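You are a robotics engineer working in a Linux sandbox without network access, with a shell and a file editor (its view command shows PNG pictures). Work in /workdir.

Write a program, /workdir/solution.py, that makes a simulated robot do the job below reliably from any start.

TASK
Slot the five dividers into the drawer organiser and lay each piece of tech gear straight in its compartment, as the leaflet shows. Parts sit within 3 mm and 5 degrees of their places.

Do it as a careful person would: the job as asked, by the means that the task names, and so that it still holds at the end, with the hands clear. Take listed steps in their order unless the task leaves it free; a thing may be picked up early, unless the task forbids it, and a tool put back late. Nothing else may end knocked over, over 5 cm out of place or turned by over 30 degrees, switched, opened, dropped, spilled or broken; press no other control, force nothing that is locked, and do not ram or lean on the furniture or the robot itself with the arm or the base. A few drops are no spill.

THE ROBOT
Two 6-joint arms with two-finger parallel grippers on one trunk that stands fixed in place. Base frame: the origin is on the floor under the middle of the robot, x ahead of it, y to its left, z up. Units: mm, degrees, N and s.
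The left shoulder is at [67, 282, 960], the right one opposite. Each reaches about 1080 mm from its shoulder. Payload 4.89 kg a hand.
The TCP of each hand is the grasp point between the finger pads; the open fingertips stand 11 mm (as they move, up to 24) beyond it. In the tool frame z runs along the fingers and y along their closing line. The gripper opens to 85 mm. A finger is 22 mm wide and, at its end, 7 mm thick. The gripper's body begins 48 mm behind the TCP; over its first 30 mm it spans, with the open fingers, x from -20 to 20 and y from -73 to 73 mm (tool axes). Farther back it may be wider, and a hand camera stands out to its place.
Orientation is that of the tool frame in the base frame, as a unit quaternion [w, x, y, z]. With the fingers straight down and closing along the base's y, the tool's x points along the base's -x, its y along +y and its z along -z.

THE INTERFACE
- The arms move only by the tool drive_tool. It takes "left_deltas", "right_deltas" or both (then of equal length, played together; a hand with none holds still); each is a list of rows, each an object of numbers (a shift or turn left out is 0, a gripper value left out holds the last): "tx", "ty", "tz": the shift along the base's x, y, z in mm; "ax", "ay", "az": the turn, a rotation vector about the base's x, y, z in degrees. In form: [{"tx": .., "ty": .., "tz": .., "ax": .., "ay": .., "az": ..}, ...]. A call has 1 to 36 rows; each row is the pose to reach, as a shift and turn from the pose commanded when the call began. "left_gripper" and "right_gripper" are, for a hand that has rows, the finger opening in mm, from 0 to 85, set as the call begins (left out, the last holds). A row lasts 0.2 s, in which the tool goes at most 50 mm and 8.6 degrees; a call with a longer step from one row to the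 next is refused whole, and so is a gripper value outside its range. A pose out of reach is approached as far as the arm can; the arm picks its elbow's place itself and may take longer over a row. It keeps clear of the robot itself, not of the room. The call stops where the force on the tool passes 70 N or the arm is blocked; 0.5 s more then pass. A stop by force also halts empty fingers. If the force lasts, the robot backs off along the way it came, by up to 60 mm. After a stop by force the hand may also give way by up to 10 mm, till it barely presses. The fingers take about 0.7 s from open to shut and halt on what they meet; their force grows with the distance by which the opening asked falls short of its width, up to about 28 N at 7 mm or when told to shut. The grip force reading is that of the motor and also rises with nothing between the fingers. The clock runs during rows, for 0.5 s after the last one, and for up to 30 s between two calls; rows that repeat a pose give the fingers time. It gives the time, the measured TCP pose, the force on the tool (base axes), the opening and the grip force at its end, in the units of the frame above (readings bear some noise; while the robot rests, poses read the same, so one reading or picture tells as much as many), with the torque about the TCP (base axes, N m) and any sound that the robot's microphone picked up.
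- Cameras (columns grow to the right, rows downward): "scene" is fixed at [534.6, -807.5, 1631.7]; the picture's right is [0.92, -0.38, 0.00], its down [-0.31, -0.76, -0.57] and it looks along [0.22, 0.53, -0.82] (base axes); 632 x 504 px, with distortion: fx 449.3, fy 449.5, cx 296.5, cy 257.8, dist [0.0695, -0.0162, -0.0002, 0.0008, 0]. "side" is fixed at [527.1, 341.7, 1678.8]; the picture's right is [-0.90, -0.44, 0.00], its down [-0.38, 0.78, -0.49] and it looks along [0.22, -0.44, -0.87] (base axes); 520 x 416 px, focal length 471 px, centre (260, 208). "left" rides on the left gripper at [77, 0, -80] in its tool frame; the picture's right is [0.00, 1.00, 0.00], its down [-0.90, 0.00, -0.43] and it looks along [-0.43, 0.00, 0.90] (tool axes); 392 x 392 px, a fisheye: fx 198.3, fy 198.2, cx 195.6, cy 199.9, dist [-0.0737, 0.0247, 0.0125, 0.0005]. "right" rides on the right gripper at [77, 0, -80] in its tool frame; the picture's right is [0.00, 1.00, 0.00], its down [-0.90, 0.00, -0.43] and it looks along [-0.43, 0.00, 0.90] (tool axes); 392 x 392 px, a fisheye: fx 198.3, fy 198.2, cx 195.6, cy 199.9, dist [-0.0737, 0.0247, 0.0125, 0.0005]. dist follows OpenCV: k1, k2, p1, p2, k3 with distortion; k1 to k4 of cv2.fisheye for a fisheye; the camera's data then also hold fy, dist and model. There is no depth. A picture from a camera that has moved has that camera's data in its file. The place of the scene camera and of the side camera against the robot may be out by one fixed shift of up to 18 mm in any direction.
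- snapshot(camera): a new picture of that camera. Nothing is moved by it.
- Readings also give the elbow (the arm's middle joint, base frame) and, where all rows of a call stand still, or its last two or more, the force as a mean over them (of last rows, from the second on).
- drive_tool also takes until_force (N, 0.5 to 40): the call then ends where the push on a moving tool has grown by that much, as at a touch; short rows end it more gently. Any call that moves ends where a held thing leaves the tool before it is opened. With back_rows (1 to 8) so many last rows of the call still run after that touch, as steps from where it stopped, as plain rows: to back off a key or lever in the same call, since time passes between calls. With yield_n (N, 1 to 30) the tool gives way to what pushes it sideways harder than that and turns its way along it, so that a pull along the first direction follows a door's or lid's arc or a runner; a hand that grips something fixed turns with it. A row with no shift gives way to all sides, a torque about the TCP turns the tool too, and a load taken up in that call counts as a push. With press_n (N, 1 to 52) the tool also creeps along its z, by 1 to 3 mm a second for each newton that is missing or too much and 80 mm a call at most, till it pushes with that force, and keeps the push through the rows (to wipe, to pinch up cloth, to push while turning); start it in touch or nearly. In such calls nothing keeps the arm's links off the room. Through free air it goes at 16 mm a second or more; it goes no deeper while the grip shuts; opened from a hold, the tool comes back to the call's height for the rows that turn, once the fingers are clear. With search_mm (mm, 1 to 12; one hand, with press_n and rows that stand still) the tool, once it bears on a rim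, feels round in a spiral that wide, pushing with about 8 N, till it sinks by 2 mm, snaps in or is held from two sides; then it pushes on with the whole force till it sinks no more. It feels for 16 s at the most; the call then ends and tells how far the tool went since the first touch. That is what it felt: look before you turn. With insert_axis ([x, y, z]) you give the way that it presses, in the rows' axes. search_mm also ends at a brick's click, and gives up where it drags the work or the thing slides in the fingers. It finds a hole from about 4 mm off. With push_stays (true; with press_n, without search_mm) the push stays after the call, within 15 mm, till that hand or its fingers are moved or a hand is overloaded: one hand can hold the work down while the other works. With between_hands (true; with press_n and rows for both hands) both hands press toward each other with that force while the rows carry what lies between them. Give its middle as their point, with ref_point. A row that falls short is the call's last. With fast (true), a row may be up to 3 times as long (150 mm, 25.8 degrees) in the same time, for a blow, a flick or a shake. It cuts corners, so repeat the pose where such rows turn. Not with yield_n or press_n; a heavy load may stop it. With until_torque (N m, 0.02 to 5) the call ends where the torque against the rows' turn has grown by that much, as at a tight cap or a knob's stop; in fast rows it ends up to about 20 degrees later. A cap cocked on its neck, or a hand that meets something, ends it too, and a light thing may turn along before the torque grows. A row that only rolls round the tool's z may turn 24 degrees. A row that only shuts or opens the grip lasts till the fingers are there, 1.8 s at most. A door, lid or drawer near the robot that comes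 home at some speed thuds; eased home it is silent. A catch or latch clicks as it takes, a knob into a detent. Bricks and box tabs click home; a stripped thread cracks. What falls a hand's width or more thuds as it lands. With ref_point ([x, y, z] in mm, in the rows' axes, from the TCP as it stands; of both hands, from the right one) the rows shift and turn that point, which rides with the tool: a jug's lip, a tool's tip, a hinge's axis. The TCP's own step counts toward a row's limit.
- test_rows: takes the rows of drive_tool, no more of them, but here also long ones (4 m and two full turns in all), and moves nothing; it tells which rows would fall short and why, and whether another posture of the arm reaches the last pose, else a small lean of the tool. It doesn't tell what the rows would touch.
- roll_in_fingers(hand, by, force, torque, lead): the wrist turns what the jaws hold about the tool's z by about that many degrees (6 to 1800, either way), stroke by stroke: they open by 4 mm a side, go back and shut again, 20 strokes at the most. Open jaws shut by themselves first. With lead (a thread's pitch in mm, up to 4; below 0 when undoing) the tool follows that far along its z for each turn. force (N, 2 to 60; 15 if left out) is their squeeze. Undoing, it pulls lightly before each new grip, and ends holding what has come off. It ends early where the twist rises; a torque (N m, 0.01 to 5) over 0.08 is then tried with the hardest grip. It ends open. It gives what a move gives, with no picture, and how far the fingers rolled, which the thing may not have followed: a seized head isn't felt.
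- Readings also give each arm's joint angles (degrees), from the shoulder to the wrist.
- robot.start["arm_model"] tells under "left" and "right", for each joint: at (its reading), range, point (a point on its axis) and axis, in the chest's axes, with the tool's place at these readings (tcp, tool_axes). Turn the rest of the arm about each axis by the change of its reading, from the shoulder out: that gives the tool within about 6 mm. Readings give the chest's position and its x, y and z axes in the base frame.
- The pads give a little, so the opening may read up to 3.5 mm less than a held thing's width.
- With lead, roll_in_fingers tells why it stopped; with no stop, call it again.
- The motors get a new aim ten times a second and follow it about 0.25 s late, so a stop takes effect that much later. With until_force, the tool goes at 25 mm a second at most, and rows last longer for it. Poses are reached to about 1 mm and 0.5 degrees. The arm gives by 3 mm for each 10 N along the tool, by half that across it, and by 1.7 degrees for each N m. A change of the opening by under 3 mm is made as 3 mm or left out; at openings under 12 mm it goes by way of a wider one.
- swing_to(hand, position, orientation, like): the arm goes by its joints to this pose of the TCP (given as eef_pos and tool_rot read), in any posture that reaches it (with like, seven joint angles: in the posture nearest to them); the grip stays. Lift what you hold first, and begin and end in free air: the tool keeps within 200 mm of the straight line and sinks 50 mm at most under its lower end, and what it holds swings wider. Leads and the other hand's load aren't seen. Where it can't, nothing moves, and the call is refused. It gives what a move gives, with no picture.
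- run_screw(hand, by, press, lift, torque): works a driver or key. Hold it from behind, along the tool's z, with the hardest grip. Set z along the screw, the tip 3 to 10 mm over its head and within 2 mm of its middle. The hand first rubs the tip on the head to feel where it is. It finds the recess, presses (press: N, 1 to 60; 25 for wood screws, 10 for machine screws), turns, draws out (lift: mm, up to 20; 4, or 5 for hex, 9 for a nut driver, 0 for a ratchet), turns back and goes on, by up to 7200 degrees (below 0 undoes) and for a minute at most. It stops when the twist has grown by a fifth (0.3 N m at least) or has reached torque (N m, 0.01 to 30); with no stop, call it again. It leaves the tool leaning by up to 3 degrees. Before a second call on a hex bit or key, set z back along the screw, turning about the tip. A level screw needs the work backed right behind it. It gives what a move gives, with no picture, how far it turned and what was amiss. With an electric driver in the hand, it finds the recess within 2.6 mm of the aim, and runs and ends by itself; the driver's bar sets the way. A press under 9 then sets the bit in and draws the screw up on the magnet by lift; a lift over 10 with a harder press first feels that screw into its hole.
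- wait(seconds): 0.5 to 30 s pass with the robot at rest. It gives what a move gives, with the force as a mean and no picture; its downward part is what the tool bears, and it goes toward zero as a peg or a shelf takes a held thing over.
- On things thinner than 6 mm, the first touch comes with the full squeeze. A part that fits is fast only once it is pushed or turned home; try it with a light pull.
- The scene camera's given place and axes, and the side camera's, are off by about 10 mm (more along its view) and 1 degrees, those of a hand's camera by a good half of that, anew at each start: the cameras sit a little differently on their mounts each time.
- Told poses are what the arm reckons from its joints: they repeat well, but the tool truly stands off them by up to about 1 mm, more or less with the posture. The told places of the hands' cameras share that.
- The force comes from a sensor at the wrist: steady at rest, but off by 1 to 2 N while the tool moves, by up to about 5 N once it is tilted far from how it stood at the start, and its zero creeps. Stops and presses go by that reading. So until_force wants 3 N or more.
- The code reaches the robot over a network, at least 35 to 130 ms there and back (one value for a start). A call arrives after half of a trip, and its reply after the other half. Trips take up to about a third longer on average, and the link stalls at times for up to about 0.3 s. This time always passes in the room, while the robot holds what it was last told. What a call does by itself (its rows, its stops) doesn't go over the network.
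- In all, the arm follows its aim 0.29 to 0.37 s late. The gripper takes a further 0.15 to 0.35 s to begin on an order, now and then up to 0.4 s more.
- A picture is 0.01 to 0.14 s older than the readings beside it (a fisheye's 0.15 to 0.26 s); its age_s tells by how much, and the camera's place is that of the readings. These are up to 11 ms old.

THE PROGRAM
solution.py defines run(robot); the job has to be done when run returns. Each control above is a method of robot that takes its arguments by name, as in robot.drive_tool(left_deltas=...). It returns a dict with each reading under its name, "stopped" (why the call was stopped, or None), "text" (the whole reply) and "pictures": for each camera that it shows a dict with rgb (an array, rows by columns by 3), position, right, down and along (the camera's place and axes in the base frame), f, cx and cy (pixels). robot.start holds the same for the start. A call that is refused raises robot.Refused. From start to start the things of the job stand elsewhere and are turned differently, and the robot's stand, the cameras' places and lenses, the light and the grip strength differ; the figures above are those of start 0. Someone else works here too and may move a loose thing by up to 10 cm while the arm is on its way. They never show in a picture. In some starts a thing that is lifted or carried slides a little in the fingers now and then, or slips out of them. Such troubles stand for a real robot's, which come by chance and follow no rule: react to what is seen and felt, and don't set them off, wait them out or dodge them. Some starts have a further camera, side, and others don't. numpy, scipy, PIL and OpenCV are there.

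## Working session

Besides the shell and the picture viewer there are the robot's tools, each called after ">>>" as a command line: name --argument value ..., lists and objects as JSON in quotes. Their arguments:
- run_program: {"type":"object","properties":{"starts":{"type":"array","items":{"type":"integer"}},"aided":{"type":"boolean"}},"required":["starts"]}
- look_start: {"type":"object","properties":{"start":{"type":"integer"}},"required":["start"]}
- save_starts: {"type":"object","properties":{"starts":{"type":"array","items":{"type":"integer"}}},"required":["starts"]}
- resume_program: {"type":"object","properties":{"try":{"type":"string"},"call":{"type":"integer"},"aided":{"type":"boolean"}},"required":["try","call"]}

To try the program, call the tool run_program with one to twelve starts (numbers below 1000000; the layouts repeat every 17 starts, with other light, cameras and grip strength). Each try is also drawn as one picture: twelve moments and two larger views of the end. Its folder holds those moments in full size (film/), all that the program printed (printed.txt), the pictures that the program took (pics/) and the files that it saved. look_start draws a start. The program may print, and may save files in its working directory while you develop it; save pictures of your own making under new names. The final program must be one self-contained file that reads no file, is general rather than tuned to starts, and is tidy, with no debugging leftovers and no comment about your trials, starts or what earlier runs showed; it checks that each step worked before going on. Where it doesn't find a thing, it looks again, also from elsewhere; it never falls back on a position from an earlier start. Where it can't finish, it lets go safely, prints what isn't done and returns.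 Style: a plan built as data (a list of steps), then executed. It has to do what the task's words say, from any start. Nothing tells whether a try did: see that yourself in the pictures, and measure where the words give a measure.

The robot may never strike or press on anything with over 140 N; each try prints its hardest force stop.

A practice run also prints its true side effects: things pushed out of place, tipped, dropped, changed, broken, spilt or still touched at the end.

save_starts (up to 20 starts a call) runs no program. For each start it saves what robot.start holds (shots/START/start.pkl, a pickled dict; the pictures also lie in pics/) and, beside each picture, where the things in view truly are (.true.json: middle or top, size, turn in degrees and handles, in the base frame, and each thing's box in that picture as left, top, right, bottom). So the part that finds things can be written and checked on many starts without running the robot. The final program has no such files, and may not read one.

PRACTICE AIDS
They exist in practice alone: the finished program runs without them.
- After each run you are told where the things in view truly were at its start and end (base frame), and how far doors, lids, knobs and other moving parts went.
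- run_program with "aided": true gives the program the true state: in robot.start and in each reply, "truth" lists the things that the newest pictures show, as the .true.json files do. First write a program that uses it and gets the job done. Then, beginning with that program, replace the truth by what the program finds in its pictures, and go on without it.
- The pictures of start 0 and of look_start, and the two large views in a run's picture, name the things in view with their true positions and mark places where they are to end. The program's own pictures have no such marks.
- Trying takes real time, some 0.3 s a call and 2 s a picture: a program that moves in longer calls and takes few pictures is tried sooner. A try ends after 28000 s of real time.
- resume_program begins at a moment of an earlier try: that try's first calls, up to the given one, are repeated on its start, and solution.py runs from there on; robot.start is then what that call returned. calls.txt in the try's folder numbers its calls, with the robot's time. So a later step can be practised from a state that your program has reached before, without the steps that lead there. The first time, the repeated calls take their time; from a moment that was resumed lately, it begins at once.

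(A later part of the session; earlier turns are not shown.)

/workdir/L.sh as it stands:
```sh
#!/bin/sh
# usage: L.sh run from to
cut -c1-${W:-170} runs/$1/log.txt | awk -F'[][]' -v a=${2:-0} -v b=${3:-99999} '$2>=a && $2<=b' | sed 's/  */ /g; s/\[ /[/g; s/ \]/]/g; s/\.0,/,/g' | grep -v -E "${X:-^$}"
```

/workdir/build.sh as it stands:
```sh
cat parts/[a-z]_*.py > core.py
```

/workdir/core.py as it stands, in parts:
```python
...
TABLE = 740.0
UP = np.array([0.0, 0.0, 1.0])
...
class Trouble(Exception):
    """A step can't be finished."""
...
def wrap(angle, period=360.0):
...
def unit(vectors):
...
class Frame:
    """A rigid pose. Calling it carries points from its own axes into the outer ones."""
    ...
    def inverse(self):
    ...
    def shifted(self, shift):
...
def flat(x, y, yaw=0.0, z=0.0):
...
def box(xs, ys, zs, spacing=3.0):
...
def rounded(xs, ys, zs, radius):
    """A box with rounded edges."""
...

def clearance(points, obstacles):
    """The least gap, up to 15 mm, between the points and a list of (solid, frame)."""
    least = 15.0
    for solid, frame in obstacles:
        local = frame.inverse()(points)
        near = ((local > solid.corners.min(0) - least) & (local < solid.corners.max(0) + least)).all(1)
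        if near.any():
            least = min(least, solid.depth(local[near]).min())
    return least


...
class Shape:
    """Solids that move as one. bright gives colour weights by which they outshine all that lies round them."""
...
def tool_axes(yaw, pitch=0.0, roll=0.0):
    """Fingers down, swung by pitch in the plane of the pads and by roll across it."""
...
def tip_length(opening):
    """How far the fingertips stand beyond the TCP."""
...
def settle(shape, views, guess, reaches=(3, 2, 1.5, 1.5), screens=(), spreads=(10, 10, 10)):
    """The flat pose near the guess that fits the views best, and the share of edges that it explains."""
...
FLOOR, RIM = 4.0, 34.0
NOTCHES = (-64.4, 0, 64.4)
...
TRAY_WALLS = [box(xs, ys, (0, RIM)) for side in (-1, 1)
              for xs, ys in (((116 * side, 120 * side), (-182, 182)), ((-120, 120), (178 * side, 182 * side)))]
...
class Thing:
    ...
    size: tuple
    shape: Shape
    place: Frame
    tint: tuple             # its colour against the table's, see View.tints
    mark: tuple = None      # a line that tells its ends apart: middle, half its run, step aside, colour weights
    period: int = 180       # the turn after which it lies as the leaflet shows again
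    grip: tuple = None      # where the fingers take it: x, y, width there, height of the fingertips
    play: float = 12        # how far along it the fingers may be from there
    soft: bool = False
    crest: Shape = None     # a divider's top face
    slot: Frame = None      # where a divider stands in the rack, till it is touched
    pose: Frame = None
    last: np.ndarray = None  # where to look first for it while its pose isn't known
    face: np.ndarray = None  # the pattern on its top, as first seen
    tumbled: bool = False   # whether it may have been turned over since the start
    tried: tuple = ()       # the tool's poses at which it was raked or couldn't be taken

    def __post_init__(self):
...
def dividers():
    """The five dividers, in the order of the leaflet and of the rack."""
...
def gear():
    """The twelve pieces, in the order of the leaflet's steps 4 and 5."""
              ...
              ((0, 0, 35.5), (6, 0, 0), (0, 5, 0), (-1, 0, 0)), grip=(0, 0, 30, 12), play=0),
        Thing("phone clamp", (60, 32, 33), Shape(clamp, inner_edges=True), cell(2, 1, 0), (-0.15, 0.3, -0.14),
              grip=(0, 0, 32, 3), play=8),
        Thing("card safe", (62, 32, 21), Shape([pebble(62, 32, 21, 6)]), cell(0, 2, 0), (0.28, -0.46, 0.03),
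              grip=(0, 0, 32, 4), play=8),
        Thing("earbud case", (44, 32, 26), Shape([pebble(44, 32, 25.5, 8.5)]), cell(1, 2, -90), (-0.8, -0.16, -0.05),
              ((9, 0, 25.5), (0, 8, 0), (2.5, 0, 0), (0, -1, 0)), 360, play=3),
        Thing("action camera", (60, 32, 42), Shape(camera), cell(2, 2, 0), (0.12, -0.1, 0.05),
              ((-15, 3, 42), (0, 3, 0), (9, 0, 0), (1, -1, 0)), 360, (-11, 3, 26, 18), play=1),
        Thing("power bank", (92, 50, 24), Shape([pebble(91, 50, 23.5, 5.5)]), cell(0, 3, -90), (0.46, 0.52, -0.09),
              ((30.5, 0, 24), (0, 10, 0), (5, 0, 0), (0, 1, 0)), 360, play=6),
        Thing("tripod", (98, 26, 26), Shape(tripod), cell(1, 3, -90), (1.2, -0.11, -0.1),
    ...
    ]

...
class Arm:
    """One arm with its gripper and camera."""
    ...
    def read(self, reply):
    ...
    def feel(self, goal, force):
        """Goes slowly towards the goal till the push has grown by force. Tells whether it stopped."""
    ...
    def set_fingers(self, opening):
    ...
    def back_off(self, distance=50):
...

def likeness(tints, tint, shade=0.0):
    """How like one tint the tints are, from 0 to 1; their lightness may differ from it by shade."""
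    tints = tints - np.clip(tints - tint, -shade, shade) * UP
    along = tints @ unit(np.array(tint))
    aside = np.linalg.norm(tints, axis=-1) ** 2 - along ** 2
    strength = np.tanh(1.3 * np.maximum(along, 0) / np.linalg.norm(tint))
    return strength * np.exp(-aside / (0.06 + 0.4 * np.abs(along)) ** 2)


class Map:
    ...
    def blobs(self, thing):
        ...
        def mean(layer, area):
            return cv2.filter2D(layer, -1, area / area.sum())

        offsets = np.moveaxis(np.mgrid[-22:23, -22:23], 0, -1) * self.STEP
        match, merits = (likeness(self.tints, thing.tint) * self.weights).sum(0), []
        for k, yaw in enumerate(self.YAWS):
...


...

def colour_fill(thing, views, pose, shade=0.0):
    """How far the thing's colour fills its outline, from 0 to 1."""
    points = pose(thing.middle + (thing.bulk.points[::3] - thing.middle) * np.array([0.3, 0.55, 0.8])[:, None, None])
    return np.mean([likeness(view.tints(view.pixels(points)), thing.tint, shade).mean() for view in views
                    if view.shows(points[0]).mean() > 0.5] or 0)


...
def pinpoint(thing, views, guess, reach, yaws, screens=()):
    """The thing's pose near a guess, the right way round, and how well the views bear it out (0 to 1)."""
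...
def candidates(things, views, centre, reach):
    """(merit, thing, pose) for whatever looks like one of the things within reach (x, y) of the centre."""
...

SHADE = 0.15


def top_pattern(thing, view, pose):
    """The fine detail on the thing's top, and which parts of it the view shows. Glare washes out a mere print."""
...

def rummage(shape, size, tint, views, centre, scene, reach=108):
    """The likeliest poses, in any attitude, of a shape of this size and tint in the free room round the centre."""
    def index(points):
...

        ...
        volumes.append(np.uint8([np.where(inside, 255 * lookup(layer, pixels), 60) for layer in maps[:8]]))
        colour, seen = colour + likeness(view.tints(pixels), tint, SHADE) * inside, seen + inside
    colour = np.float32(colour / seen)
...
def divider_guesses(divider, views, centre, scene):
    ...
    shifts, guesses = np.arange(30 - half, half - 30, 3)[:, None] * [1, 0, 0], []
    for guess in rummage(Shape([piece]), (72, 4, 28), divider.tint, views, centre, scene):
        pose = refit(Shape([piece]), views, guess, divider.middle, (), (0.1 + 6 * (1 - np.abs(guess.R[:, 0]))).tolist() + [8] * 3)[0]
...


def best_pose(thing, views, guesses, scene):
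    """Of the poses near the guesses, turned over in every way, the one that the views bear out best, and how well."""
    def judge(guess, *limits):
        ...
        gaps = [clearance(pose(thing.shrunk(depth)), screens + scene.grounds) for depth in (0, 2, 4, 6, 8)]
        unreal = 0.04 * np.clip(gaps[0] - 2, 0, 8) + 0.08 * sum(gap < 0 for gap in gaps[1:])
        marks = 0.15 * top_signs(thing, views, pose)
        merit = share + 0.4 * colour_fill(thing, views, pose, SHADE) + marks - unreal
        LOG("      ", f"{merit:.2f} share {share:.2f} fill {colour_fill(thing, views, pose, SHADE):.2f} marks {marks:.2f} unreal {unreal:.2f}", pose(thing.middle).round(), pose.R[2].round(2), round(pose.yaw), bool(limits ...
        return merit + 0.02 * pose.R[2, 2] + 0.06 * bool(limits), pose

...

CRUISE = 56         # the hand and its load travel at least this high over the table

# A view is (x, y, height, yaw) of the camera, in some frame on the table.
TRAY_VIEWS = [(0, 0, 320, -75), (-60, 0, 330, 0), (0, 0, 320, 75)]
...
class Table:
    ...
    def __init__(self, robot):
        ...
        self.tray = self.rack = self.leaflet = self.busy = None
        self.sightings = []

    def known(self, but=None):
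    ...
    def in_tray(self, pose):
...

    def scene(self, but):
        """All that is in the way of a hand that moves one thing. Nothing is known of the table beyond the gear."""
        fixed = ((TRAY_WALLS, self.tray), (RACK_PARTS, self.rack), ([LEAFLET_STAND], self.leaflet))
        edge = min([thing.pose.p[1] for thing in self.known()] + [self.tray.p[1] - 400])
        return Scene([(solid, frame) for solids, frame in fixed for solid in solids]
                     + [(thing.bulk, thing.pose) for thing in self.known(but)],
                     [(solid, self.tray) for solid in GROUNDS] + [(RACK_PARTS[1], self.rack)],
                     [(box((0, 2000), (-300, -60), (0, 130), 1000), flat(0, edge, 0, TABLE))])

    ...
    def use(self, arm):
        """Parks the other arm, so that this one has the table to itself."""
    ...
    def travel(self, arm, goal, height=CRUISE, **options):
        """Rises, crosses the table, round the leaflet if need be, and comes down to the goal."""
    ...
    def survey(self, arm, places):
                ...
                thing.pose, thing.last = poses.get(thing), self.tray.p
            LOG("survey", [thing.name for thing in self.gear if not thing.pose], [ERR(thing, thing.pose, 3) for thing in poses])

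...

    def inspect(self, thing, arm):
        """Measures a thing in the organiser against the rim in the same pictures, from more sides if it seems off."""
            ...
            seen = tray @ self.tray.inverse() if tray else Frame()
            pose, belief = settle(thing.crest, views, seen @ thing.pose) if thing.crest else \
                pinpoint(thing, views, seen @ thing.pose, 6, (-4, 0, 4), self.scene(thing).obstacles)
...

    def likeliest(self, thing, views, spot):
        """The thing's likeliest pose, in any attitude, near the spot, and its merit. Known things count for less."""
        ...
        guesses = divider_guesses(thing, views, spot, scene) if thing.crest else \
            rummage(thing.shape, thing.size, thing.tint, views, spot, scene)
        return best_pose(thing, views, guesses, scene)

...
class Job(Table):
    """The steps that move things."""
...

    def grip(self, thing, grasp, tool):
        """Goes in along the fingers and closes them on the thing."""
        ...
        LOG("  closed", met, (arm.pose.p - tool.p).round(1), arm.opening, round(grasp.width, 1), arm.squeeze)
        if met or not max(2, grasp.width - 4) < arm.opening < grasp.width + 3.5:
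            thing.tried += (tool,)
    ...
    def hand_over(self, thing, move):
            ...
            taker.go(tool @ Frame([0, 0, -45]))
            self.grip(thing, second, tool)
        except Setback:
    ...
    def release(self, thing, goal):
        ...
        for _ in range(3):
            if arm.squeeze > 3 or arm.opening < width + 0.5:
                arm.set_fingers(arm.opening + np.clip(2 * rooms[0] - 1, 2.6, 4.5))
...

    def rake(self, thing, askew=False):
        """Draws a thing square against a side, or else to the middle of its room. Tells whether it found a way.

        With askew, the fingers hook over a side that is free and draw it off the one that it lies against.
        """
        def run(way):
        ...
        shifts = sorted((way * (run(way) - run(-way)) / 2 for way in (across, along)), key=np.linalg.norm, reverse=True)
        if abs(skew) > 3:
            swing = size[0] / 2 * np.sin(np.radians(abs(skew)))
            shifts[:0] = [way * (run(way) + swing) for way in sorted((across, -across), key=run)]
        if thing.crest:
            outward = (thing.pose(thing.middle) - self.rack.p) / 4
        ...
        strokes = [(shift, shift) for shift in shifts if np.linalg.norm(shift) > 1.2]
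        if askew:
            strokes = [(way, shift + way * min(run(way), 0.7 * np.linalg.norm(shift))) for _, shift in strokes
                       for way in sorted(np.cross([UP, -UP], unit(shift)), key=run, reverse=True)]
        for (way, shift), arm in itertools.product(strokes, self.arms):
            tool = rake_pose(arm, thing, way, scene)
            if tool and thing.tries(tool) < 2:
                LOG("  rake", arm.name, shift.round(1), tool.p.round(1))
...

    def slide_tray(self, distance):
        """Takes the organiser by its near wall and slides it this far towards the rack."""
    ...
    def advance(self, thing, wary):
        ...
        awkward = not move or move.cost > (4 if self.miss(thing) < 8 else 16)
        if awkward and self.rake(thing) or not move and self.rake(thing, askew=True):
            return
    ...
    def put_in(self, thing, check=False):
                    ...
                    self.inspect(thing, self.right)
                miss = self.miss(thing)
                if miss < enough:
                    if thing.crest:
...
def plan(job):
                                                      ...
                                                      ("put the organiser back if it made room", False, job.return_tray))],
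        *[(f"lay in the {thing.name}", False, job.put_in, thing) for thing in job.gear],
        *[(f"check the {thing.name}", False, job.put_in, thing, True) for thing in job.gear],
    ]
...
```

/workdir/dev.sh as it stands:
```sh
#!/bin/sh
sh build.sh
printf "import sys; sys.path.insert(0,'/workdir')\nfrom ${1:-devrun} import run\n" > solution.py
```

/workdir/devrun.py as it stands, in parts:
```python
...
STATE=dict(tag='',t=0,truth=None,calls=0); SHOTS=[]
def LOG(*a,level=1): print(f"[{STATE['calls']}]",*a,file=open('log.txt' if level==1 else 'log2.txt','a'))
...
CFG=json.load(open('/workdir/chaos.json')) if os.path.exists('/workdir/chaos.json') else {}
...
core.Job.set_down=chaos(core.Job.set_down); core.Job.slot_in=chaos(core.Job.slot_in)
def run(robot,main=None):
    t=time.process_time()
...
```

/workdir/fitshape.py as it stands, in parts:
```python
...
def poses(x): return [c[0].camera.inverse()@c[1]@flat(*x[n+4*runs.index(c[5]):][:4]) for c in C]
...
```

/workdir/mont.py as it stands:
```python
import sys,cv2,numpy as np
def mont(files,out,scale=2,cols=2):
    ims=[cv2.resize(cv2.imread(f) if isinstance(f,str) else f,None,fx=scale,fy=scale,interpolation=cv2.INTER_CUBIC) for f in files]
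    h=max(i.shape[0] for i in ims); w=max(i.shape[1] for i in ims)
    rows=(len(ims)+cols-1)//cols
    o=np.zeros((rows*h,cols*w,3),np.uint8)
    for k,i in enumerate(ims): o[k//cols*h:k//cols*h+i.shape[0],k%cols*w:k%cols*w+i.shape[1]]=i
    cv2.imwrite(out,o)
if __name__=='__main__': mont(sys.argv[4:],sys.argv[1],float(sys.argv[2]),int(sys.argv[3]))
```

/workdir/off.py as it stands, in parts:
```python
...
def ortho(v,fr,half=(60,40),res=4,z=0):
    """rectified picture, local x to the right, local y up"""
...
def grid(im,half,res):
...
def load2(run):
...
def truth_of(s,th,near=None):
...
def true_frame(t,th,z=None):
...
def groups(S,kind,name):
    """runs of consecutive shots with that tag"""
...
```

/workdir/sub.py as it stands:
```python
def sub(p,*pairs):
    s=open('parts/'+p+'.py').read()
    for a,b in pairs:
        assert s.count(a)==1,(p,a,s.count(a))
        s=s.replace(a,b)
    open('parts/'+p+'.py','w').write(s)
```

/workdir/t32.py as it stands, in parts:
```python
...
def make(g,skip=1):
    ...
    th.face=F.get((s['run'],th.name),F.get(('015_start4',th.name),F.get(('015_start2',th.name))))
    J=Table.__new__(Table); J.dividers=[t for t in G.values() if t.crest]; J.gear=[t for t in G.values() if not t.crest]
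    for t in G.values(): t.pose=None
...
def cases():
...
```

```bash
cd /workdir && python - <<'E'
from sub import sub
sub('e_finding',('''def likeness(tints, tint, shade=0.0):
    """How like one tint the tints are, from 0 to 1; their lightness may differ from it by shade."""
    tints = tints - np.clip(tints - tint, -shade, shade) * UP
    along = tints @ unit(np.array(tint))
    aside = np.linalg.norm(tints, axis=-1) ** 2 - along ** 2
    strength = np.tanh(1.3 * np.maximum(along, 0) / np.linalg.norm(tint))
    return strength * np.exp(-aside / (0.06 + 0.4 * np.abs(along)) ** 2)
''','''def likeness(tints, thing, fallen=False):
    """How like the thing's the tints are, from 0 to 1. A fallen thing may show its back, and be lighter or darker."""
    def like(tint):
        shaded = tints - np.clip(tints - tint, -0.15, 0.15) * UP * fallen
        along = shaded @ unit(np.array(tint))
        aside = np.linalg.norm(shaded, axis=-1) ** 2 - along ** 2
        strength = np.tanh(1.3 * np.maximum(along, 0) / np.linalg.norm(tint))
        return strength * np.exp(-aside / (0.06 + 0.4 * np.abs(along)) ** 2)

    return np.maximum(like(thing.tint), like(thing.back_tint) if fallen and thing.back_tint else 0)
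'''),
("likeness(self.tints, thing.tint)","likeness(self.tints, thing)"),
("def colour_fill(thing, views, pose, shade=0.0):","def colour_fill(thing, views, pose, fallen=False):"),
("thing.tint, shade).mean()","thing, fallen).mean()"))
sub('e_hunting',("SHADE = 0.15\n\n\n",""),
("def rummage(shape, size, tint, views, centre, scene, reach=108):","def rummage(thing, shape, size, views, centre, scene, reach=108):"),
("of a shape of this size and tint in the free room round the centre","of a shape that is all or part of the thing, in the free room round the centre"),
("likeness(view.tints(pixels), tint, SHADE)","likeness(view.tints(pixels), thing, True)"),
("rummage(Shape([piece]), (72, 4, 28), divider.tint, views,","rummage(divider, Shape([piece]), (72, 4, 28), views,"),
("0.4 * colour_fill(thing, views, pose, SHADE) +","0.4 * colour_fill(thing, views, pose, True) +"),
("{colour_fill(thing, views, pose, SHADE):.2f}","{colour_fill(thing, views, pose, True):.2f}"))
sub('g_job',("rummage(thing.shape, thing.size, thing.tint, views, spot, scene)","rummage(thing, thing.shape, thing.size, views, spot, scene)"),
("        return best_pose(thing, views, guesses, scene)","        return best_pose(thing, views, guesses, self.scene(thing, exact=True))"),
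("    def scene(self, but):","    def scene(self, but, exact=False):"),
("+ [(thing.bulk, thing.pose) for thing in self.known(but)],","+ [(solid, thing.pose) for thing in self.known(but) for solid in (thing.body if exact else [thing.bulk])],"))
sub('c_things',("    soft: bool = False\n","    back_tint: tuple = None\n    soft: bool = False\n"),
("(-11, 3, 26, 18), play=1)","(-11, 3, 26, 18), play=1, back_tint=(0.3, -0.04, -0.9))"))
E
sh build.sh; export OMP_NUM_THREADS=1; (python t32.py 48 50 52 54 56 58 8 10 36 > o1.txt 2>&1 & python t32.py 49 51 53 55 57 9 31 37 38 > o2.txt 2>&1; wait); cat o1.txt o2.txt | sort -n | cut -c1-110
```

```text
8 action camera 19 ([-15, 0, 20], 0, 149.0) merit 1.39 e0 t0 y149
9 action camera 19 ([-22, -2, 20], 0, 161.0) merit 1.44 e1 t0 y161
10 action camera 23 ([9, -1, 24], 0, 0.0) merit 1.24 e0 t0 y-0
31 action camera 28 ([20, 0, 44], 14, -7.0) merit 1.10 e1 t14 y-7
36 action camera 22 ([-4, 66, 53], 2, 93.0) merit 1.31 e1 t3 y93
37 action camera 23 ([-11, 70, 53], 2, 93.0) merit 1.27 e1 t3 y92
38 action camera 18 ([-13, -109, 53], 2, 93.0) merit 1.37 e2 t2 y93
48 phone clamp 23 ([3, 52, 38], 73, 8.0) merit 0.82 e2 t73 y-172
49 phone clamp 22 ([-36, -9, 38], 73, 8.0) merit 0.79 e3 t68 y8
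50 action camera 31 ([19, -37, 19], 90, 4.0) merit 1.07 e7 t83 y-177
51 action camera 25 ([-40, -4, 19], 90, 4.0) merit 1.02 e9 t92 y5
52 action camera 26 ([11, -49, 19], 90, 4.0) merit 1.07 e6 t88 y-176
53 action camera 23 ([-2, 60, 19], 90, 4.0) merit 1.39 e1 t90 y4
54 action camera 26 ([-8, 62, 19], 90, 4.0) merit 0.96 e5 t90 y2
55 action camera 25 ([-15, 59, 19], 90, 8.0) merit 1.38 e1 t90 y8
56 action camera 16 ([0, -5, 15], 90, -174.0) merit 1.12 e0 t90 y5
57 card safe 14 ([0, 16, 54], 11, -173.0) merit 1.32 e1 t12 y-173
58 charger 23 None merit 1.17 e28 t180 y-89
```

```bash
cd /workdir && cat > t45.py <<'E'
from t32 import *
D=cases(); ims=[]
for k in (53,55,56):
    J,th,V,c,t=make([dict(s) for s in D[k][0]],0)
    pose,merit=J.likeliest(th,V,c)
    s=np.sign(pose.R[2,1]); print(k,pose.R[2].round(2))
    fr=pose@Frame([0,0,21.25],np.array([[1,0,0],[0,0,-s],[0,s,0]]).T*1.0)
    if np.linalg.det(fr.R)<0 or fr.R[2,2]<0: print('bad')
    ims.append(np.hstack([grid(ortho(v,fr,(40,30),4,15.5),(40,30),4) for v in V]))
cv2.imwrite('v1.png',np.vstack(ims))
E
python t45.py
```

```text
53 [ 0.17  0.99 -0.  ]
55 [ 0.16  0.99 -0.  ]
56 [ 0.  1. -0.]
```

View /workdir/v1.png

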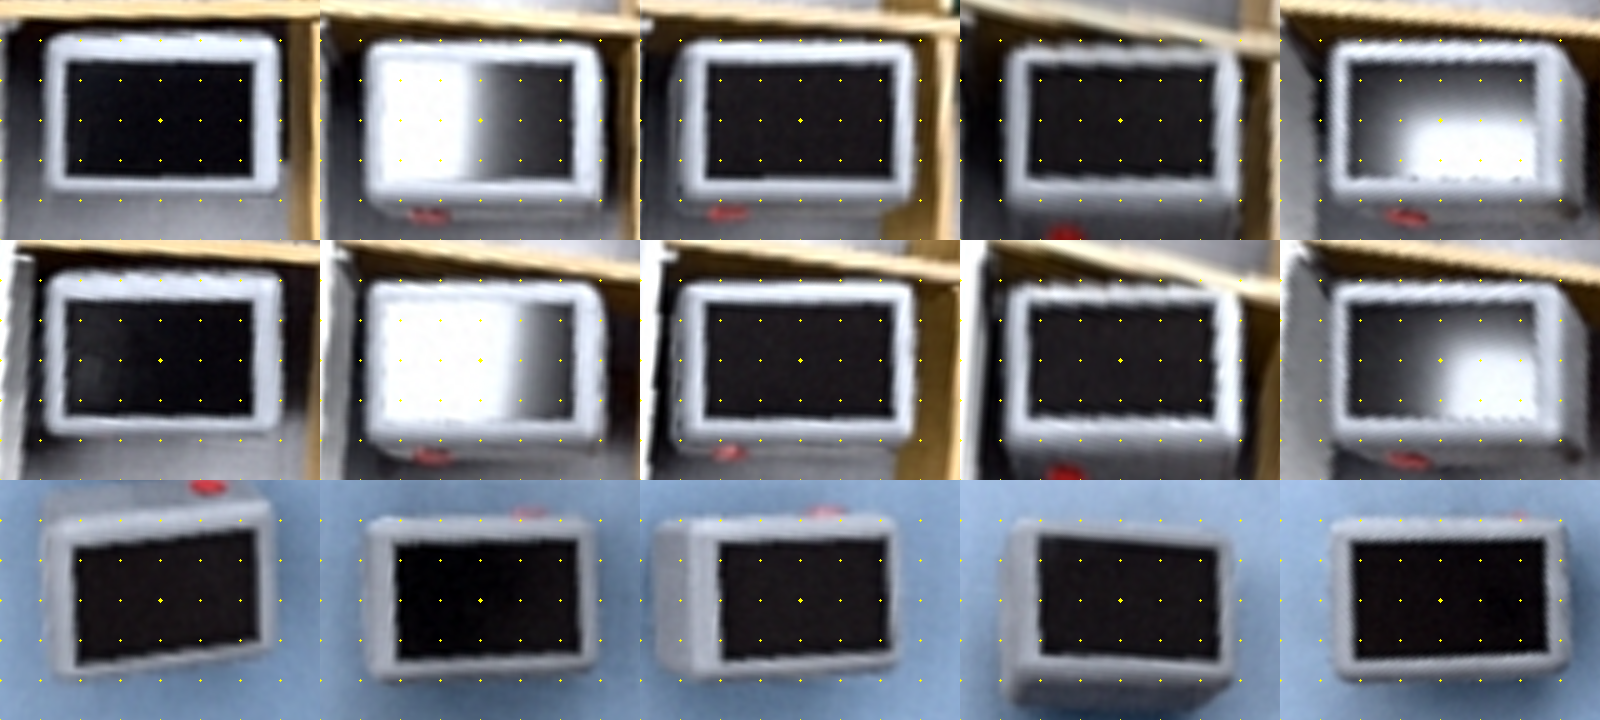

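```bash
cd /workdir && cat > t46.py <<'E'
from off import *
import sys
th={t.name:t for t in gear()}['action camera']
out={'top':[],'check':[]}
for run in sys.argv[1:]:
    S=load2(run)
    for kind in out:
        for g in groups(S,kind,th.name):
            n=[k for k,s in enumerate(g) if 'pose' in s]
            if not n: continue
            vs=[s['view'] for s in g[:n[0]+1]]; pose=Frame(*g[n[0]]['pose']); t=truth_of(g[0],th)
            scr=[(w,vs[0].tray) for w in TRAY_WALLS]+[(d.bulk,vs[0].tray@d.place) for d in dividers()] if kind=='check' else ()
            pose,b=pinpoint(th,vs,pose,6,(-4,0,4),scr)
            e=pose.inverse()@true_frame(t,th,pose.p[2])
            if not t.get('tilt'): out[kind].append([*e.p[:2],wrap(e.yaw),b])
for k,v in out.items(): v=np.array(v); print(k,len(v),'mean',v.mean(0).round(2),'sd',v.std(0).round(2),'min belief',v[:,3].min().round(2))
E
R="038_start1 038_start10 038_start12 038_start16 039_start3 039_start7 040_start2 040_start5 043_start4 043_start15"
python t46.py $R; python - <<'E'
from sub import sub
sub('c_things',("rounded((3, 26.2), (-15.4, -7), (15.2, 37.5), 2)]","rounded((3, 26.2), (-15.4, -7), (15.2, 37.5), 2),\n              box((-23.5, 23.5), (15.5, 15.9), (6.5, 36))]"),
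("Shape(camera)","Shape(camera, inner_edges=True)"))
E
sh build.sh; python t46.py $R;  export OMP_NUM_THREADS=1; (python t32.py 50 52 54 56 8 10 36 > o1.txt 2>&1 & python t32.py 51 53 55 9 31 37 38 > o2.txt 2>&1; wait); cat o1.txt o2.txt | sort -n | cut -c1-110
```

```text
top 14 mean [ 0.28 -0.14 -0.03  0.81] sd [0.77 0.69 0.41 0.07] min belief 0.68
check 20 mean [ 0.   -0.42 -0.1   0.81] sd [0.4  0.64 0.43 0.05] min belief 0.72
top 14 mean [ 0.28  0.3  -0.04  0.83] sd [0.78 0.86 0.5  0.1 ] min belief 0.63
check 20 mean [-0.   -0.25 -0.21  0.78] sd [0.39 0.68 0.61 0.09] min belief 0.63
8 action camera 25 ([-15, 0, 20], 0, 149.0) merit 1.41 e0 t0 y149
9 action camera 23 ([-22, -2, 20], 0, 161.0) merit 1.44 e1 t0 y161
10 action camera 29 ([9, -1, 24], 0, 0.0) merit 1.25 e1 t2 y-0
31 action camera 29 ([20, 0, 44], 14, -7.0) merit 1.03 e1 t14 y-7
36 action camera 29 ([-4, 66, 53], 2, 93.0) merit 1.39 e1 t2 y92
37 action camera 29 ([-11, 70, 53], 2, 93.0) merit 1.35 e1 t3 y92
38 action camera 24 ([-13, -109, 53], 2, 93.0) merit 1.38 e2 t2 y92
50 action camera 29 ([19, -37, 19], 90, 4.0) merit 1.22 e2 t90 y4
51 action camera 29 ([-40, -4, 19], 90, 4.0) merit 1.27 e2 t91 y4
52 action camera 31 ([11, -49, 19], 90, 4.0) merit 1.18 e1 t90 y4
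53 action camera 29 ([-2, 60, 19], 90, 4.0) merit 1.40 e1 t90 y4
54 action camera 27 ([-8, 62, 19], 90, 4.0) merit 1.38 e2 t90 y4
55 action camera 25 ([-15, 59, 19], 90, 8.0) merit 1.36 e1 t90 y8
56 action camera 21 ([0, -5, 15], 90, -174.0) merit 1.49 e1 t90 y-174
```

```bash
cd /workdir && ls runs/043_start8/film | head -20; grep -i -n "rack" runs/043_start8/printed.txt | head -3; W=140 X="hover|sight|tray |narrow|over|shifts|down|rack" ./L.sh 043_start8 1870 2070 | head -50
```

```text
00_0s.png
01_121s.png
02_266s.png
03_680s.png
04_1161s.png
05_1827s.png
06_2507s.png
07_3429s.png
08_4246s.png
09_5257s.png
10_6161s.png
11_7339s.png
[1874] hunt [678. -384. 739.] -> [-76.6 -93. 19.6] [0.16 0.99 -0.] 8 merit 1.23 truth [0.7 -0.1 0.] 0 tilt 90 vs 90
[1874] action camera [('right', 59.3, [-170, 11, 7, -0.0], [22.9, 27.2, 23.5]), ('left', 46, [0, 0, -10, 0.0], [-13.2, 3, 43
[1879] closed False [-0.4 -0.3 0.5] 43.9 42.5 42.0
[1888] closed False [0.2 1.8 -0.9] 30.0 26 42.1
[1894] SETBACK the fingers didn't close on it
[1899] release 43.9 [15. 15. 15.] 48.7 0.0
[1910] hunt [860. -638. 739.] -> [43.5 -532.9 21.] [0. 0. 1.] 180 merit 0.93 truth [-48.6 -141.7 -5.4] 6 tilt 90 vs 0
[1914] SETBACK it isn't where it was
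[1925] hunt [812. -756. 739.] -> [-57.7 -568.4 21.] [0. 0. -1.] -173 merit 0.83 truth [-168. 165.2 5.4] -1 tilt 90 vs 180
[1936] hunt [733. -678. 739.] -> [-57.7 -560.9 21.] [-0. -0. 1.] -175 merit 0.89 truth [-162.2 -163.4 -5.4] 1 tilt 90 vs 0
[1940] SETBACK it isn't where it was
[1951] hunt [713. -791. 739.] -> [-105.2 -598.1 21.] [0. -0. -1.] -162 merit 0.74 truth [-250.4 146.4 5.4] -12 tilt 90 vs 180
[1962] hunt [733. -678. 739.] -> [-35.9 -561.3 31.8] [0.98 0.2 -0.04] 97 merit 0.71 truth [16.1 -124.4 176.6] 89 tilt 90 vs 92
[1973] hunt [933. -664. 739.] -> [100.7 -393.8 16.] [-0. 1. -0.] -173 merit 0.84 truth [-1. -0.4 -1.1] -1 tilt 90 vs 90
[1984] hunt [721. -498. 739.] -> [-62.1 -151.4 39.8] [0.17 0.98 -0.01] -86 merit 0.75 truth [236.2 -67.7 -162.3] -88 tilt 90 vs 9
[1995] hunt [920. -485. 739.] -> [102. -389.6 16.] [0. 1. -0.] -171 merit 0.99 truth [0.7 -0.4 -5.2] -3 tilt 90 vs 90
[1995] action camera [('right', 74, [-81, -0, 0, 0.0], [0, 6.8, 21.0]), ('left', 46, [-90, 0, -0, 0.0], [-11, 3, 41.7]
[1999] closed False [-0.1 0.6 0.8] 64.3 60.0 41.7
[2001] SETBACK the fingers didn't close on it
[2012] hunt [861. -609. 739.] -> [101.6 -394.8 16.] [0. 1. -0.] 5 merit 0.89 truth [0.2 -0.4 0.1] 1 tilt 90 vs 90
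[2023] hunt [933. -664. 739.] -> [101.3 -395.2 16.] [0. 1. -0.] -177 merit 0.91 truth [-0.5 -0.4 0.4] 3 tilt 90 vs 90
[2023] action camera [('right', 74, [-87, -0, 0, 0.0], [0, 6.8, 14.0]), ('left', 46, [-90, 0, -0, 0.0], [-11, 3, 41.7]
[2027] closed False [-0.7 -0.2 0.8] 63.6 60.0 41.9
[2029] SETBACK the fingers didn't close on it
[2040] hunt [861. -614. 739.] -> [99.4 -394.4 16.] [0. 1. 0.] -176 merit 0.99 truth [-0.4 -0.4 -0.3] 0 tilt 90 vs 90
[2040] action camera [('right', 74, [-86, 0, 0, -0.0], [0, 6.8, 7.0]), ('left', 46, [-90, 0, -0, 0.0], [-11, 3, 41.7])
[2044] closed False [-0.1 -0. 0.2] 63.1 60.0 41.8
[2051] closed False [0.1 1.2 -0.4] 29.3 26 41.8
[2058] release 25.9 [15. 15. 15.] 30.0 0.1
[2062] action camera [('right', 40, [90, 0, -0, 0.0], [-11, 3, 41.7])] cost 0.9 to [-75. -32. 4.] [0. 0. 1.]
[2066] closed False [-0.3 -0.2 0.3] 25.9 26 38.2
```

View /workdir/runs/043_start8/film.png

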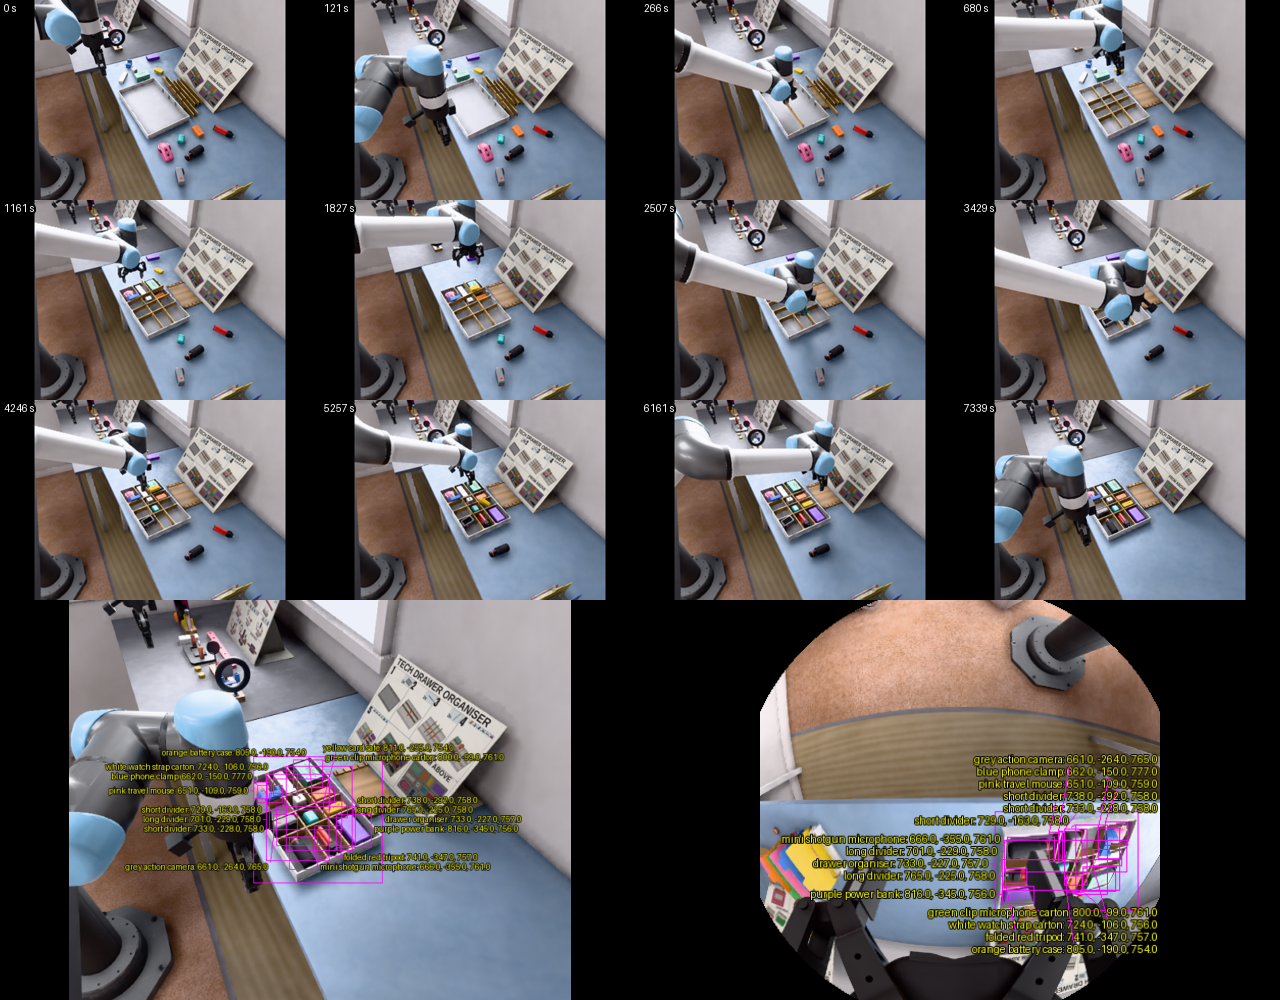

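```bash
cd /workdir && python - <<'E'
from sub import sub
sub('e_hunting',("""        unreal = 0.04 * np.clip(gaps[0] - 2, 0, 8) + 0.08 * sum(gap < 0 for gap in gaps[1:])
""","""        unreal = 0.04 * np.clip(gaps[0] - 2, 0, 8) + 0.08 * sum(gap < 0 for gap in gaps[1:])
        unreal += 0.3 * (clearance(pose([thing.middle]), scene.fences) < -30)
"""))
sub('g_job',("""        edge = min([thing.pose.p[1] for thing in self.known()] + [self.tray.p[1] - 400])
""",""),
("[(box((0, 2000), (-300, -60), (0, 130), 1000), flat(0, edge, 0, TABLE))])","[(BEYOND, flat(0, min(self.outermost, self.tray.p[1] - 400), 0, TABLE))])"),
("        self.sightings = []\n","        self.sightings, self.outermost, self.seated = [], 0, True\n"),
("""            LOG("survey",""","""            self.outermost = min((pose.p[1] for pose in poses.values()), default=0)
            LOG("survey","""),
("""CRUISE = 56         # the hand and its load travel at least this high over the table
""","""CRUISE = 56         # the hand and its load travel at least this high over the table
BEYOND = box((0, 2000), (-300, -60), (-99, 130), 1000)      # the table beyond the outermost piece of gear
"""),
("""            pose, belief = settle(thing.crest, views, seen @ thing.pose) if""","""            self.seated &= bool(thing.crest) or self.grid_shows(views, seen, thing.pose.p)
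            pose, belief = settle(thing.crest, views, seen @ thing.pose) if"""),
("""    def inspect(self, thing, arm):""","""    def grid_shows(self, views, seen, spot):
        \"\"\"Whether the dividers round a spot show at their proper height, with the organiser moved by seen.\"\"\"
        return all(settle(divider.crest, views, seen @ divider.pose, (1.5, 1.5), spreads=(0.5, 0.5, 0.1))[1] > 0.45
                   for divider in self.dividers if clearance([spot], [(divider.bulk, divider.pose)], 70) < 62)

    def inspect(self, thing, arm):"""))
sub('a_geometry',('''def clearance(points, obstacles):
    """The least gap, up to 15 mm, between the points and a list of (solid, frame)."""
    least = 15.0
''','''def clearance(points, obstacles, least=15.0):
    """The least gap, if under the given one, between the points and a list of (solid, frame)."""
'''))
sub('h_job',("def grip(self, thing, grasp, tool):","def grip(self, thing, grasp, tool, leeway=3.5):"),
("< arm.opening < grasp.width + 3.5:","< arm.opening < grasp.width + leeway:"),
("self.grip(thing, second, tool)","self.grip(thing, second, tool, 7)"),
("if arm.squeeze > 3 or arm.opening < width + 0.5:","if arm.squeeze > 0.45 or arm.opening < width + 0.15:"),
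('''    def rake(self, thing, askew=False):
        """Draws a thing square against a side, or else to the middle of its room. Tells whether it found a way.

        With askew, the fingers hook over a side that is free and draw it off the one that it lies against.
        """''','''    def rake(self, thing, stuck=False):
        """Draws a thing to the middle of its room. Tells whether it found a way.

        If it is stuck, the fingers hook over a side that is free and draw it off the one that it lies
        against, or else draw it square against a side.
        """'''),
('''        if abs(skew) > 3:
            swing = size[0] / 2 * np.sin(np.radians(abs(skew)))
            shifts[:0] = [way * (run(way) + swing) for way in sorted((across, -across), key=run)]
''',''),
("        if askew:\n","        if stuck:\n"),
('''key=run, reverse=True)]
''','''key=run, reverse=True)]
            swing = size[0] / 2 * np.sin(np.radians(abs(skew)))
            strokes += [(way, way * (run(way) + swing)) for way in sorted((across, -across), key=run) if abs(skew) > 3]
'''),
("self.rake(thing, askew=True)","self.rake(thing, stuck=True)"),
('''    def slide_tray(self, distance):''','''    def press_dividers(self):
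        """Presses on the crossings of the dividers with shut fingers, till all are felt to be down."""
        arm, self.seated = self.right, True
        self.use(arm)
        for force in (12, 20, 30):
            heights = []
            for y, x in itertools.product(NOTCHES, (-24, 24)):
                tool = self.tray @ Frame([x, y, FLOOR + 28 + tip_length(0)], tool_axes(0))
                self.travel(arm, tool.shifted(24 * UP), opening=0)
                arm.feel(tool.shifted(-9 * UP), force)
                heights.append(arm.pose.p[2] - tool.p[2])
            arm.back_off()
            LOG("  press", np.round(heights, 1))
            if max(heights) < 1.5:
                return
        raise Trouble("the dividers don't go all the way down")

    def slide_tray(self, distance):'''),
('''                miss = self.miss(thing)
''','''                if not self.seated:
                    with suppress(Trouble):
                        self.press_dividers()
                miss = self.miss(thing)
'''),
('''        *[(f"lay in the {thing.name}", False, job.put_in, thing) for thing in job.gear],
''','''        ("press the dividers home", False, job.press_dividers),
        *[(f"lay in the {thing.name}", False, job.put_in, thing) for thing in job.gear],
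        ("check that the dividers are still down", False, job.press_dividers),
'''))
E
sh build.sh; grep -n "J=Table" t32.py; sed -i 's/J=Table.__new__(Table);/J=Table.__new__(Table); J.outermost=-640;/' t32.py; cat t5.py; cat exp10.py
```

```text
10:    J=Table.__new__(Table); J.dividers=[t for t in G.values() if t.crest]; J.gear=[t for t in G.values() if not t.crest]
from off import *
import sys
KEY={'green carton':'green','white carton':'white','mouse':'mouse','battery case':'orange','phone clamp':'clamp','card safe':'yellow','action camera':'camera','power bank':'purple','tripod':'tripod','microphone':'shotgun'}
G=gear()
for r in sys.argv[1:] or RUNS:
    S=load(r); found=[]; t=time.time()
    for hand,side in (('right',-1),('left',1)):
        V=[s['view'] for s in S if s['hand']==hand and s['tag']=='survey']
        found+=candidates(G,V,V[0].arm.tray([110,side*370,0]),(270,210))
    P=assign(found); out=[]
    for g in G:
        ms=sorted([round(m,2) for m,th,p in found if th is g and (g not in P or p is P[g] or np.linalg.norm(p.p-P[g].p)>15)],reverse=True)
        if g not in P: out.append(f'{g.name}:MISSING{ms}'); continue
        if g.name in KEY:
            f,_=tpose(S[0],KEY[g.name]); d=f.inverse()@P[g]; e=np.linalg.norm(d.p[:2]-([3,0] if g.name=='tripod' else 0)); y=wrap(d.yaw,g.period)
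            out.append(f"{g.name[:6]}{list(map(float,ms[:2]))}"+(f' ERR{e:.0f},{y:.0f}' if e>3 or abs(y)>3 else ''))
        else: out.append(f"{g.name[:6]}{list(map(float,ms[:2]))}@{P[g].p[0]:.0f},{P[g].p[1]:.0f},{P[g].yaw:.0f}")
    print(r,round(time.time()-t),' '.join(out),flush=True)
"""only the dividers"""
import devrun, core
_plan=core.plan
core.plan=lambda job:[s for s in _plan(job) if not s[0].startswith(('lay in','check the'))]
run=devrun.run
```

```bash
cd /workdir && python - <<'E'
from sub import sub
sub('h_job',('''            if max(heights) < 1.5:
                return
        raise Trouble("the dividers don't go all the way down")
''','''            rise = max(heights) if max(heights) > 1.5 else 0
            for divider in self.dividers:
                divider.pose = (self.tray @ divider.place).shifted(rise * UP)
            if not rise:
                return
        raise Trouble("the dividers don't go all the way down")
'''))
s=open('devrun.py').read()
s=s.replace("def run(robot,main=None):","""_back=core.Arm.back_off; _release=core.Job.release
def release(job,thing,goal):
    if thing.name in CFG.get('jam',[]) and job.in_tray(goal) and thing.name not in STATE.setdefault('jammed',[]):
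        STATE['jammed'].append(thing.name); w=job.busy.opening
        core.Arm.back_off=lambda a,d=50:(a.set_fingers(w+4),LOG('  CHAOS jam',a.opening),_back(a,d))
    _release(job,thing,goal); core.Arm.back_off=_back
core.Job.release=release
def run(robot,main=None):""")
open('devrun.py','w').write(s)
E
sh dev.sh; echo '{"gear":0.3,"dividers":0,"from":0.6,"to":1.0,"each":1,"gap":0,"jam":["battery case","card safe"]}' > chaos.json
export OMP_NUM_THREADS=1; (python t5.py 008_start1 008_start3 009_start0 009_start7 > o1.txt 2>&1 & python t5.py 009_start8 009_start11 009_start14 > o2.txt 2>&1; wait); cat o1.txt o2.txt | grep -o -E "^[0-9a-z_]+|action[^]]*\]( ERR[0-9,-]+)?|MISSING|[a-z]+\[[^]]*\] ERR[0-9,-]+" | paste -s -d' '
```

```text
008_start1 action[0.9, 0.64] 008_start3 action[1.21, 0.7] 009_start0 action[0.95, 0.58] 009_start7 action[0.83, 0.81] 009_start8 action[1.03, 0.57] 009_start11 action[0.96] 009_start14 action[1.08, 0.77]
```

```bash
cd /workdir && cat > t47.py <<'E'
from off import *
import sys
G=gear(); cam=G[8]
old=replace(cam,shape=Shape(cam.shape.solids[:2]))
for r in sys.argv[1:]:
    S=load2(r); V=[s['view'] for s in S if s['hand']=='right' and s['tag']=='survey'][:3]; s0=[s for s in S if s['tag']=='survey'][0]
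    t=truth_of(s0,cam); line=r
    for th in (cam,old):
        f=sorted(candidates([th],V,V[0].tray([110,-370,0]),(270,210)),key=lambda c:-c[0])
        line+=' | '+' '.join(f"{m:.2f}"+('*' if np.linalg.norm(p.p[:2]-t['centre'][:2])<5 else f"@{p.p[0]:.0f},{p.p[1]:.0f}") for m,_,p in f)
    print(line,flush=True)
E
export OMP_NUM_THREADS=1; (python t47.py 009_start7 009_start14 008_start3 009_start0 038_start1 038_start10 038_start12 038_start16 039_start3 042_start13 > o1.txt 2>&1 & python t47.py 039_start7 040_start2 040_start5 040_start9 043_start4 043_start8 043_start15 041_start6 041_start11 042_start14 > o2.txt 2>&1; wait); cat o1.txt o2.txt
```

```text
009_start7 | 0.81* | 0.77* 0.56@813,-705
009_start14 | 1.08* 0.72@750,-444 | 1.14* 0.75@749,-450
008_start3 | 1.21* 0.70@961,-518 | 1.29* 0.73@961,-518
009_start0 | 0.95* 0.58@764,-683 | 0.94* 0.65@764,-683 0.57@731,-760
038_start1 | 0.92* | 0.90* 0.68@766,-634 0.59@624,-364
038_start10 | 0.93* 0.56@901,-378 | 1.08* 0.60@901,-376
038_start12 | 1.11* 0.82@631,-639 0.57@733,-759 | 1.01* 0.64@638,-634 0.56@563,-508
038_start16 | 0.83* 0.75@792,-614 | 0.80* 0.69@794,-613
039_start3 | 1.22* 0.70@960,-519 | 1.25* 0.72@962,-519
042_start13 | 0.89* 0.69@946,-480 0.57@731,-661 | 1.06* 0.72@947,-481 0.65@1015,-296
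039_start7 | 0.77* 0.56@646,-479 | 0.77* 0.55@646,-473
040_start2 | 1.09* 0.58@890,-679 | 1.06* 0.64@890,-673
040_start5 | 1.10* 0.59@764,-679 | 1.10* 0.59@762,-674
040_start9 | 1.15* 0.71@723,-382 0.69@731,-658 | 1.16* 0.69@724,-384
043_start4 | 1.03* 0.62@732,-660 | 0.95*
043_start8 | 1.05* | 1.10* 0.55@857,-479
043_start15 | 1.15* 0.71@854,-629 | 1.15* 0.74@854,-628
041_start6 | 0.92* 0.67@780,-608 | 0.93* 0.69@780,-609
041_start11 | 0.94* 0.65@708,-555 | 0.93* 0.67@708,-555
042_start14 | 1.06* 0.72@750,-444 | 1.13* 0.76@749,-444
```

>>> run_program --starts '[8,14]' --aided true

```text
start 8: the program ran to its end; ended at 2045 s after 707 calls; force stops 0; side effects: none; picture: runs/044_start8/film.png
truly, at the start (base frame, mm): drawer organiser middle [730.0, -218.0, 757.0], turned -85.0 degrees; long divider middle [890.0, -210.0, 758.0], turned -90.0 degrees; long divider middle [914.0, -210.0, 758.0], turned -90.0 degrees; short divider middle [938.0, -210.0, 758.0], turned -90.0 degrees; short divider middle [962.0, -210.0, 758.0], turned -90.0 degrees; short divider middle [986.0, -210.0, 758.0], turned -90.0 degrees; pink travel mouse middle [671.0, -501.0, 755.0], turned -92.0 degrees; green clip microphone carton middle [781.0, 38.0, 757.0], turned -178.0 degrees; purple power bank middle [936.0, 213.0, 752.0], turned -5.0 degrees; mini shotgun microphone middle [778.0, -564.0, 757.0], turned 9.0 degrees; white watch strap carton middle [667.0, 77.0, 752.0], turned -127.0 degrees; folded red tripod middle [968.0, -524.0, 753.0], turned -61.0 degrees; blue phone clamp middle [752.0, 204.0, 756.0], turned 57.0 degrees; orange battery case middle [861.0, -471.0, 750.0], turned -88.0 degrees; grey action camera middle [670.0, -630.0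, 761.0], turned 73.0 degrees; yellow card safe middle [904.0, 49.0, 750.0], turned 116.0 degrees
truly, at the end (base frame, mm): drawer organiser middle [731.0, -218.0, 757.0], turned -85.0 degrees; long divider middle [699.0, -221.0, 758.0], turned -85.0 degrees; long divider middle [763.0, -215.0, 758.0], turned -85.0 degrees; short divider middle [725.0, -153.0, 758.0], turned -175.0 degrees; short divider middle [731.0, -218.0, 758.0], turned -175.0 degrees; short divider middle [737.0, -283.0, 758.0], turned 5.0 degrees; pink travel mouse middle [646.0, -103.0, 759.0], turned -85.0 degrees; green clip microphone carton middle [796.0, -89.0, 761.0], turned 95.0 degrees; purple power bank middle [816.0, -334.0, 756.0], turned -85.0 degrees; mini shotgun microphone middle [666.0, -347.0, 761.0], turned -85.0 degrees; white watch strap carton middle [720.0, -96.0, 756.0], turned -85.0 degrees; folded red tripod middle [741.0, -337.0, 757.0], turned -85.0 degrees; blue phone clamp middle [653.0, -192.0, 760.0], turned 5.0 degrees; orange battery case middle [802.0, -179.0, 754.0], turned 5.0 degrees; grey action camera middle [658.0, -257.0, 765.0], turned 5.0 degrees; yellow card safe middle [809.0, -244.0, 754.0], turned -175.0 degrees
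charger: it slipped out of the fingers
card safe: it slipped out of the fingers
earbud case: it slipped out of the fingers
All is in place.

start 14: the program ran to its end; ended at 2089 s after 734 calls; force stops 0; side effects: none; picture: runs/044_start14/film.png
truly, at the start (base frame, mm): drawer organiser middle [718.0, -217.0, 757.0], turned -91.0 degrees; long divider middle [887.0, -242.0, 758.0], turned -90.0 degrees; long divider middle [911.0, -242.0, 758.0], turned -90.0 degrees; short divider middle [935.0, -242.0, 758.0], turned -90.0 degrees; short divider middle [959.0, -242.0, 758.0], turned -90.0 degrees; short divider middle [983.0, -243.0, 758.0], turned -90.0 degrees; pink travel mouse middle [796.0, -652.0, 755.0], turned -23.0 degrees; green clip microphone carton middle [656.0, 138.0, 757.0], turned -17.0 degrees; purple power bank middle [872.0, 44.0, 752.0], turned 64.0 degrees; mini shotgun microphone middle [1037.0, -507.0, 757.0], turned 104.0 degrees; white watch strap carton middle [792.0, 71.0, 752.0], turned -84.0 degrees; folded red tripod middle [894.0, -482.0, 753.0], turned 118.0 degrees; blue phone clamp middle [879.0, 160.0, 756.0], turned 28.0 degrees; orange battery case middle [751.0, -443.0, 750.0], turned -1.0 degrees; grey action camera middle [706.0, -514.0, 761.0], turned -146.0 degrees; yellow card safe middle [963.0, 187.0, 750.0], turned 115.0 degrees
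truly, at the end (base frame, mm): drawer organiser middle [717.0, -218.0, 757.0], turned -91.0 degrees; long divider middle [685.0, -217.0, 758.0], turned -91.0 degrees; long divider middle [749.0, -218.0, 758.0], turned -91.0 degrees; short divider middle [718.0, -153.0, 758.0], turned 179.0 degrees; short divider middle [717.0, -218.0, 758.0], turned 179.0 degrees; short divider middle [716.0, -283.0, 758.0], turned 179.0 degrees; pink travel mouse middle [644.0, -93.0, 759.0], turned -91.0 degrees; green clip microphone carton middle [794.0, -97.0, 761.0], turned -91.0 degrees; purple power bank middle [789.0, -340.0, 756.0], turned -91.0 degrees; mini shotgun microphone middle [641.0, -337.0, 762.0], turned -90.0 degrees; white watch strap carton middle [719.0, -95.0, 756.0], turned -91.0 degrees; folded red tripod middle [715.0, -336.0, 757.0], turned -91.0 degrees; blue phone clamp middle [642.0, -184.0, 760.0], turned -1.0 degrees; orange battery case middle [793.0, -186.0, 754.0], turned -1.0 degrees; grey action camera middle [641.0, -248.0, 765.0], turned -1.0 degrees; yellow card safe middle [791.0, -252.0, 754.0], turned 179.0 degrees
charger: it slipped out of the fingers
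phone clamp: it slipped out of the fingers
action camera: it slipped out of the fingers
All is in place.
```

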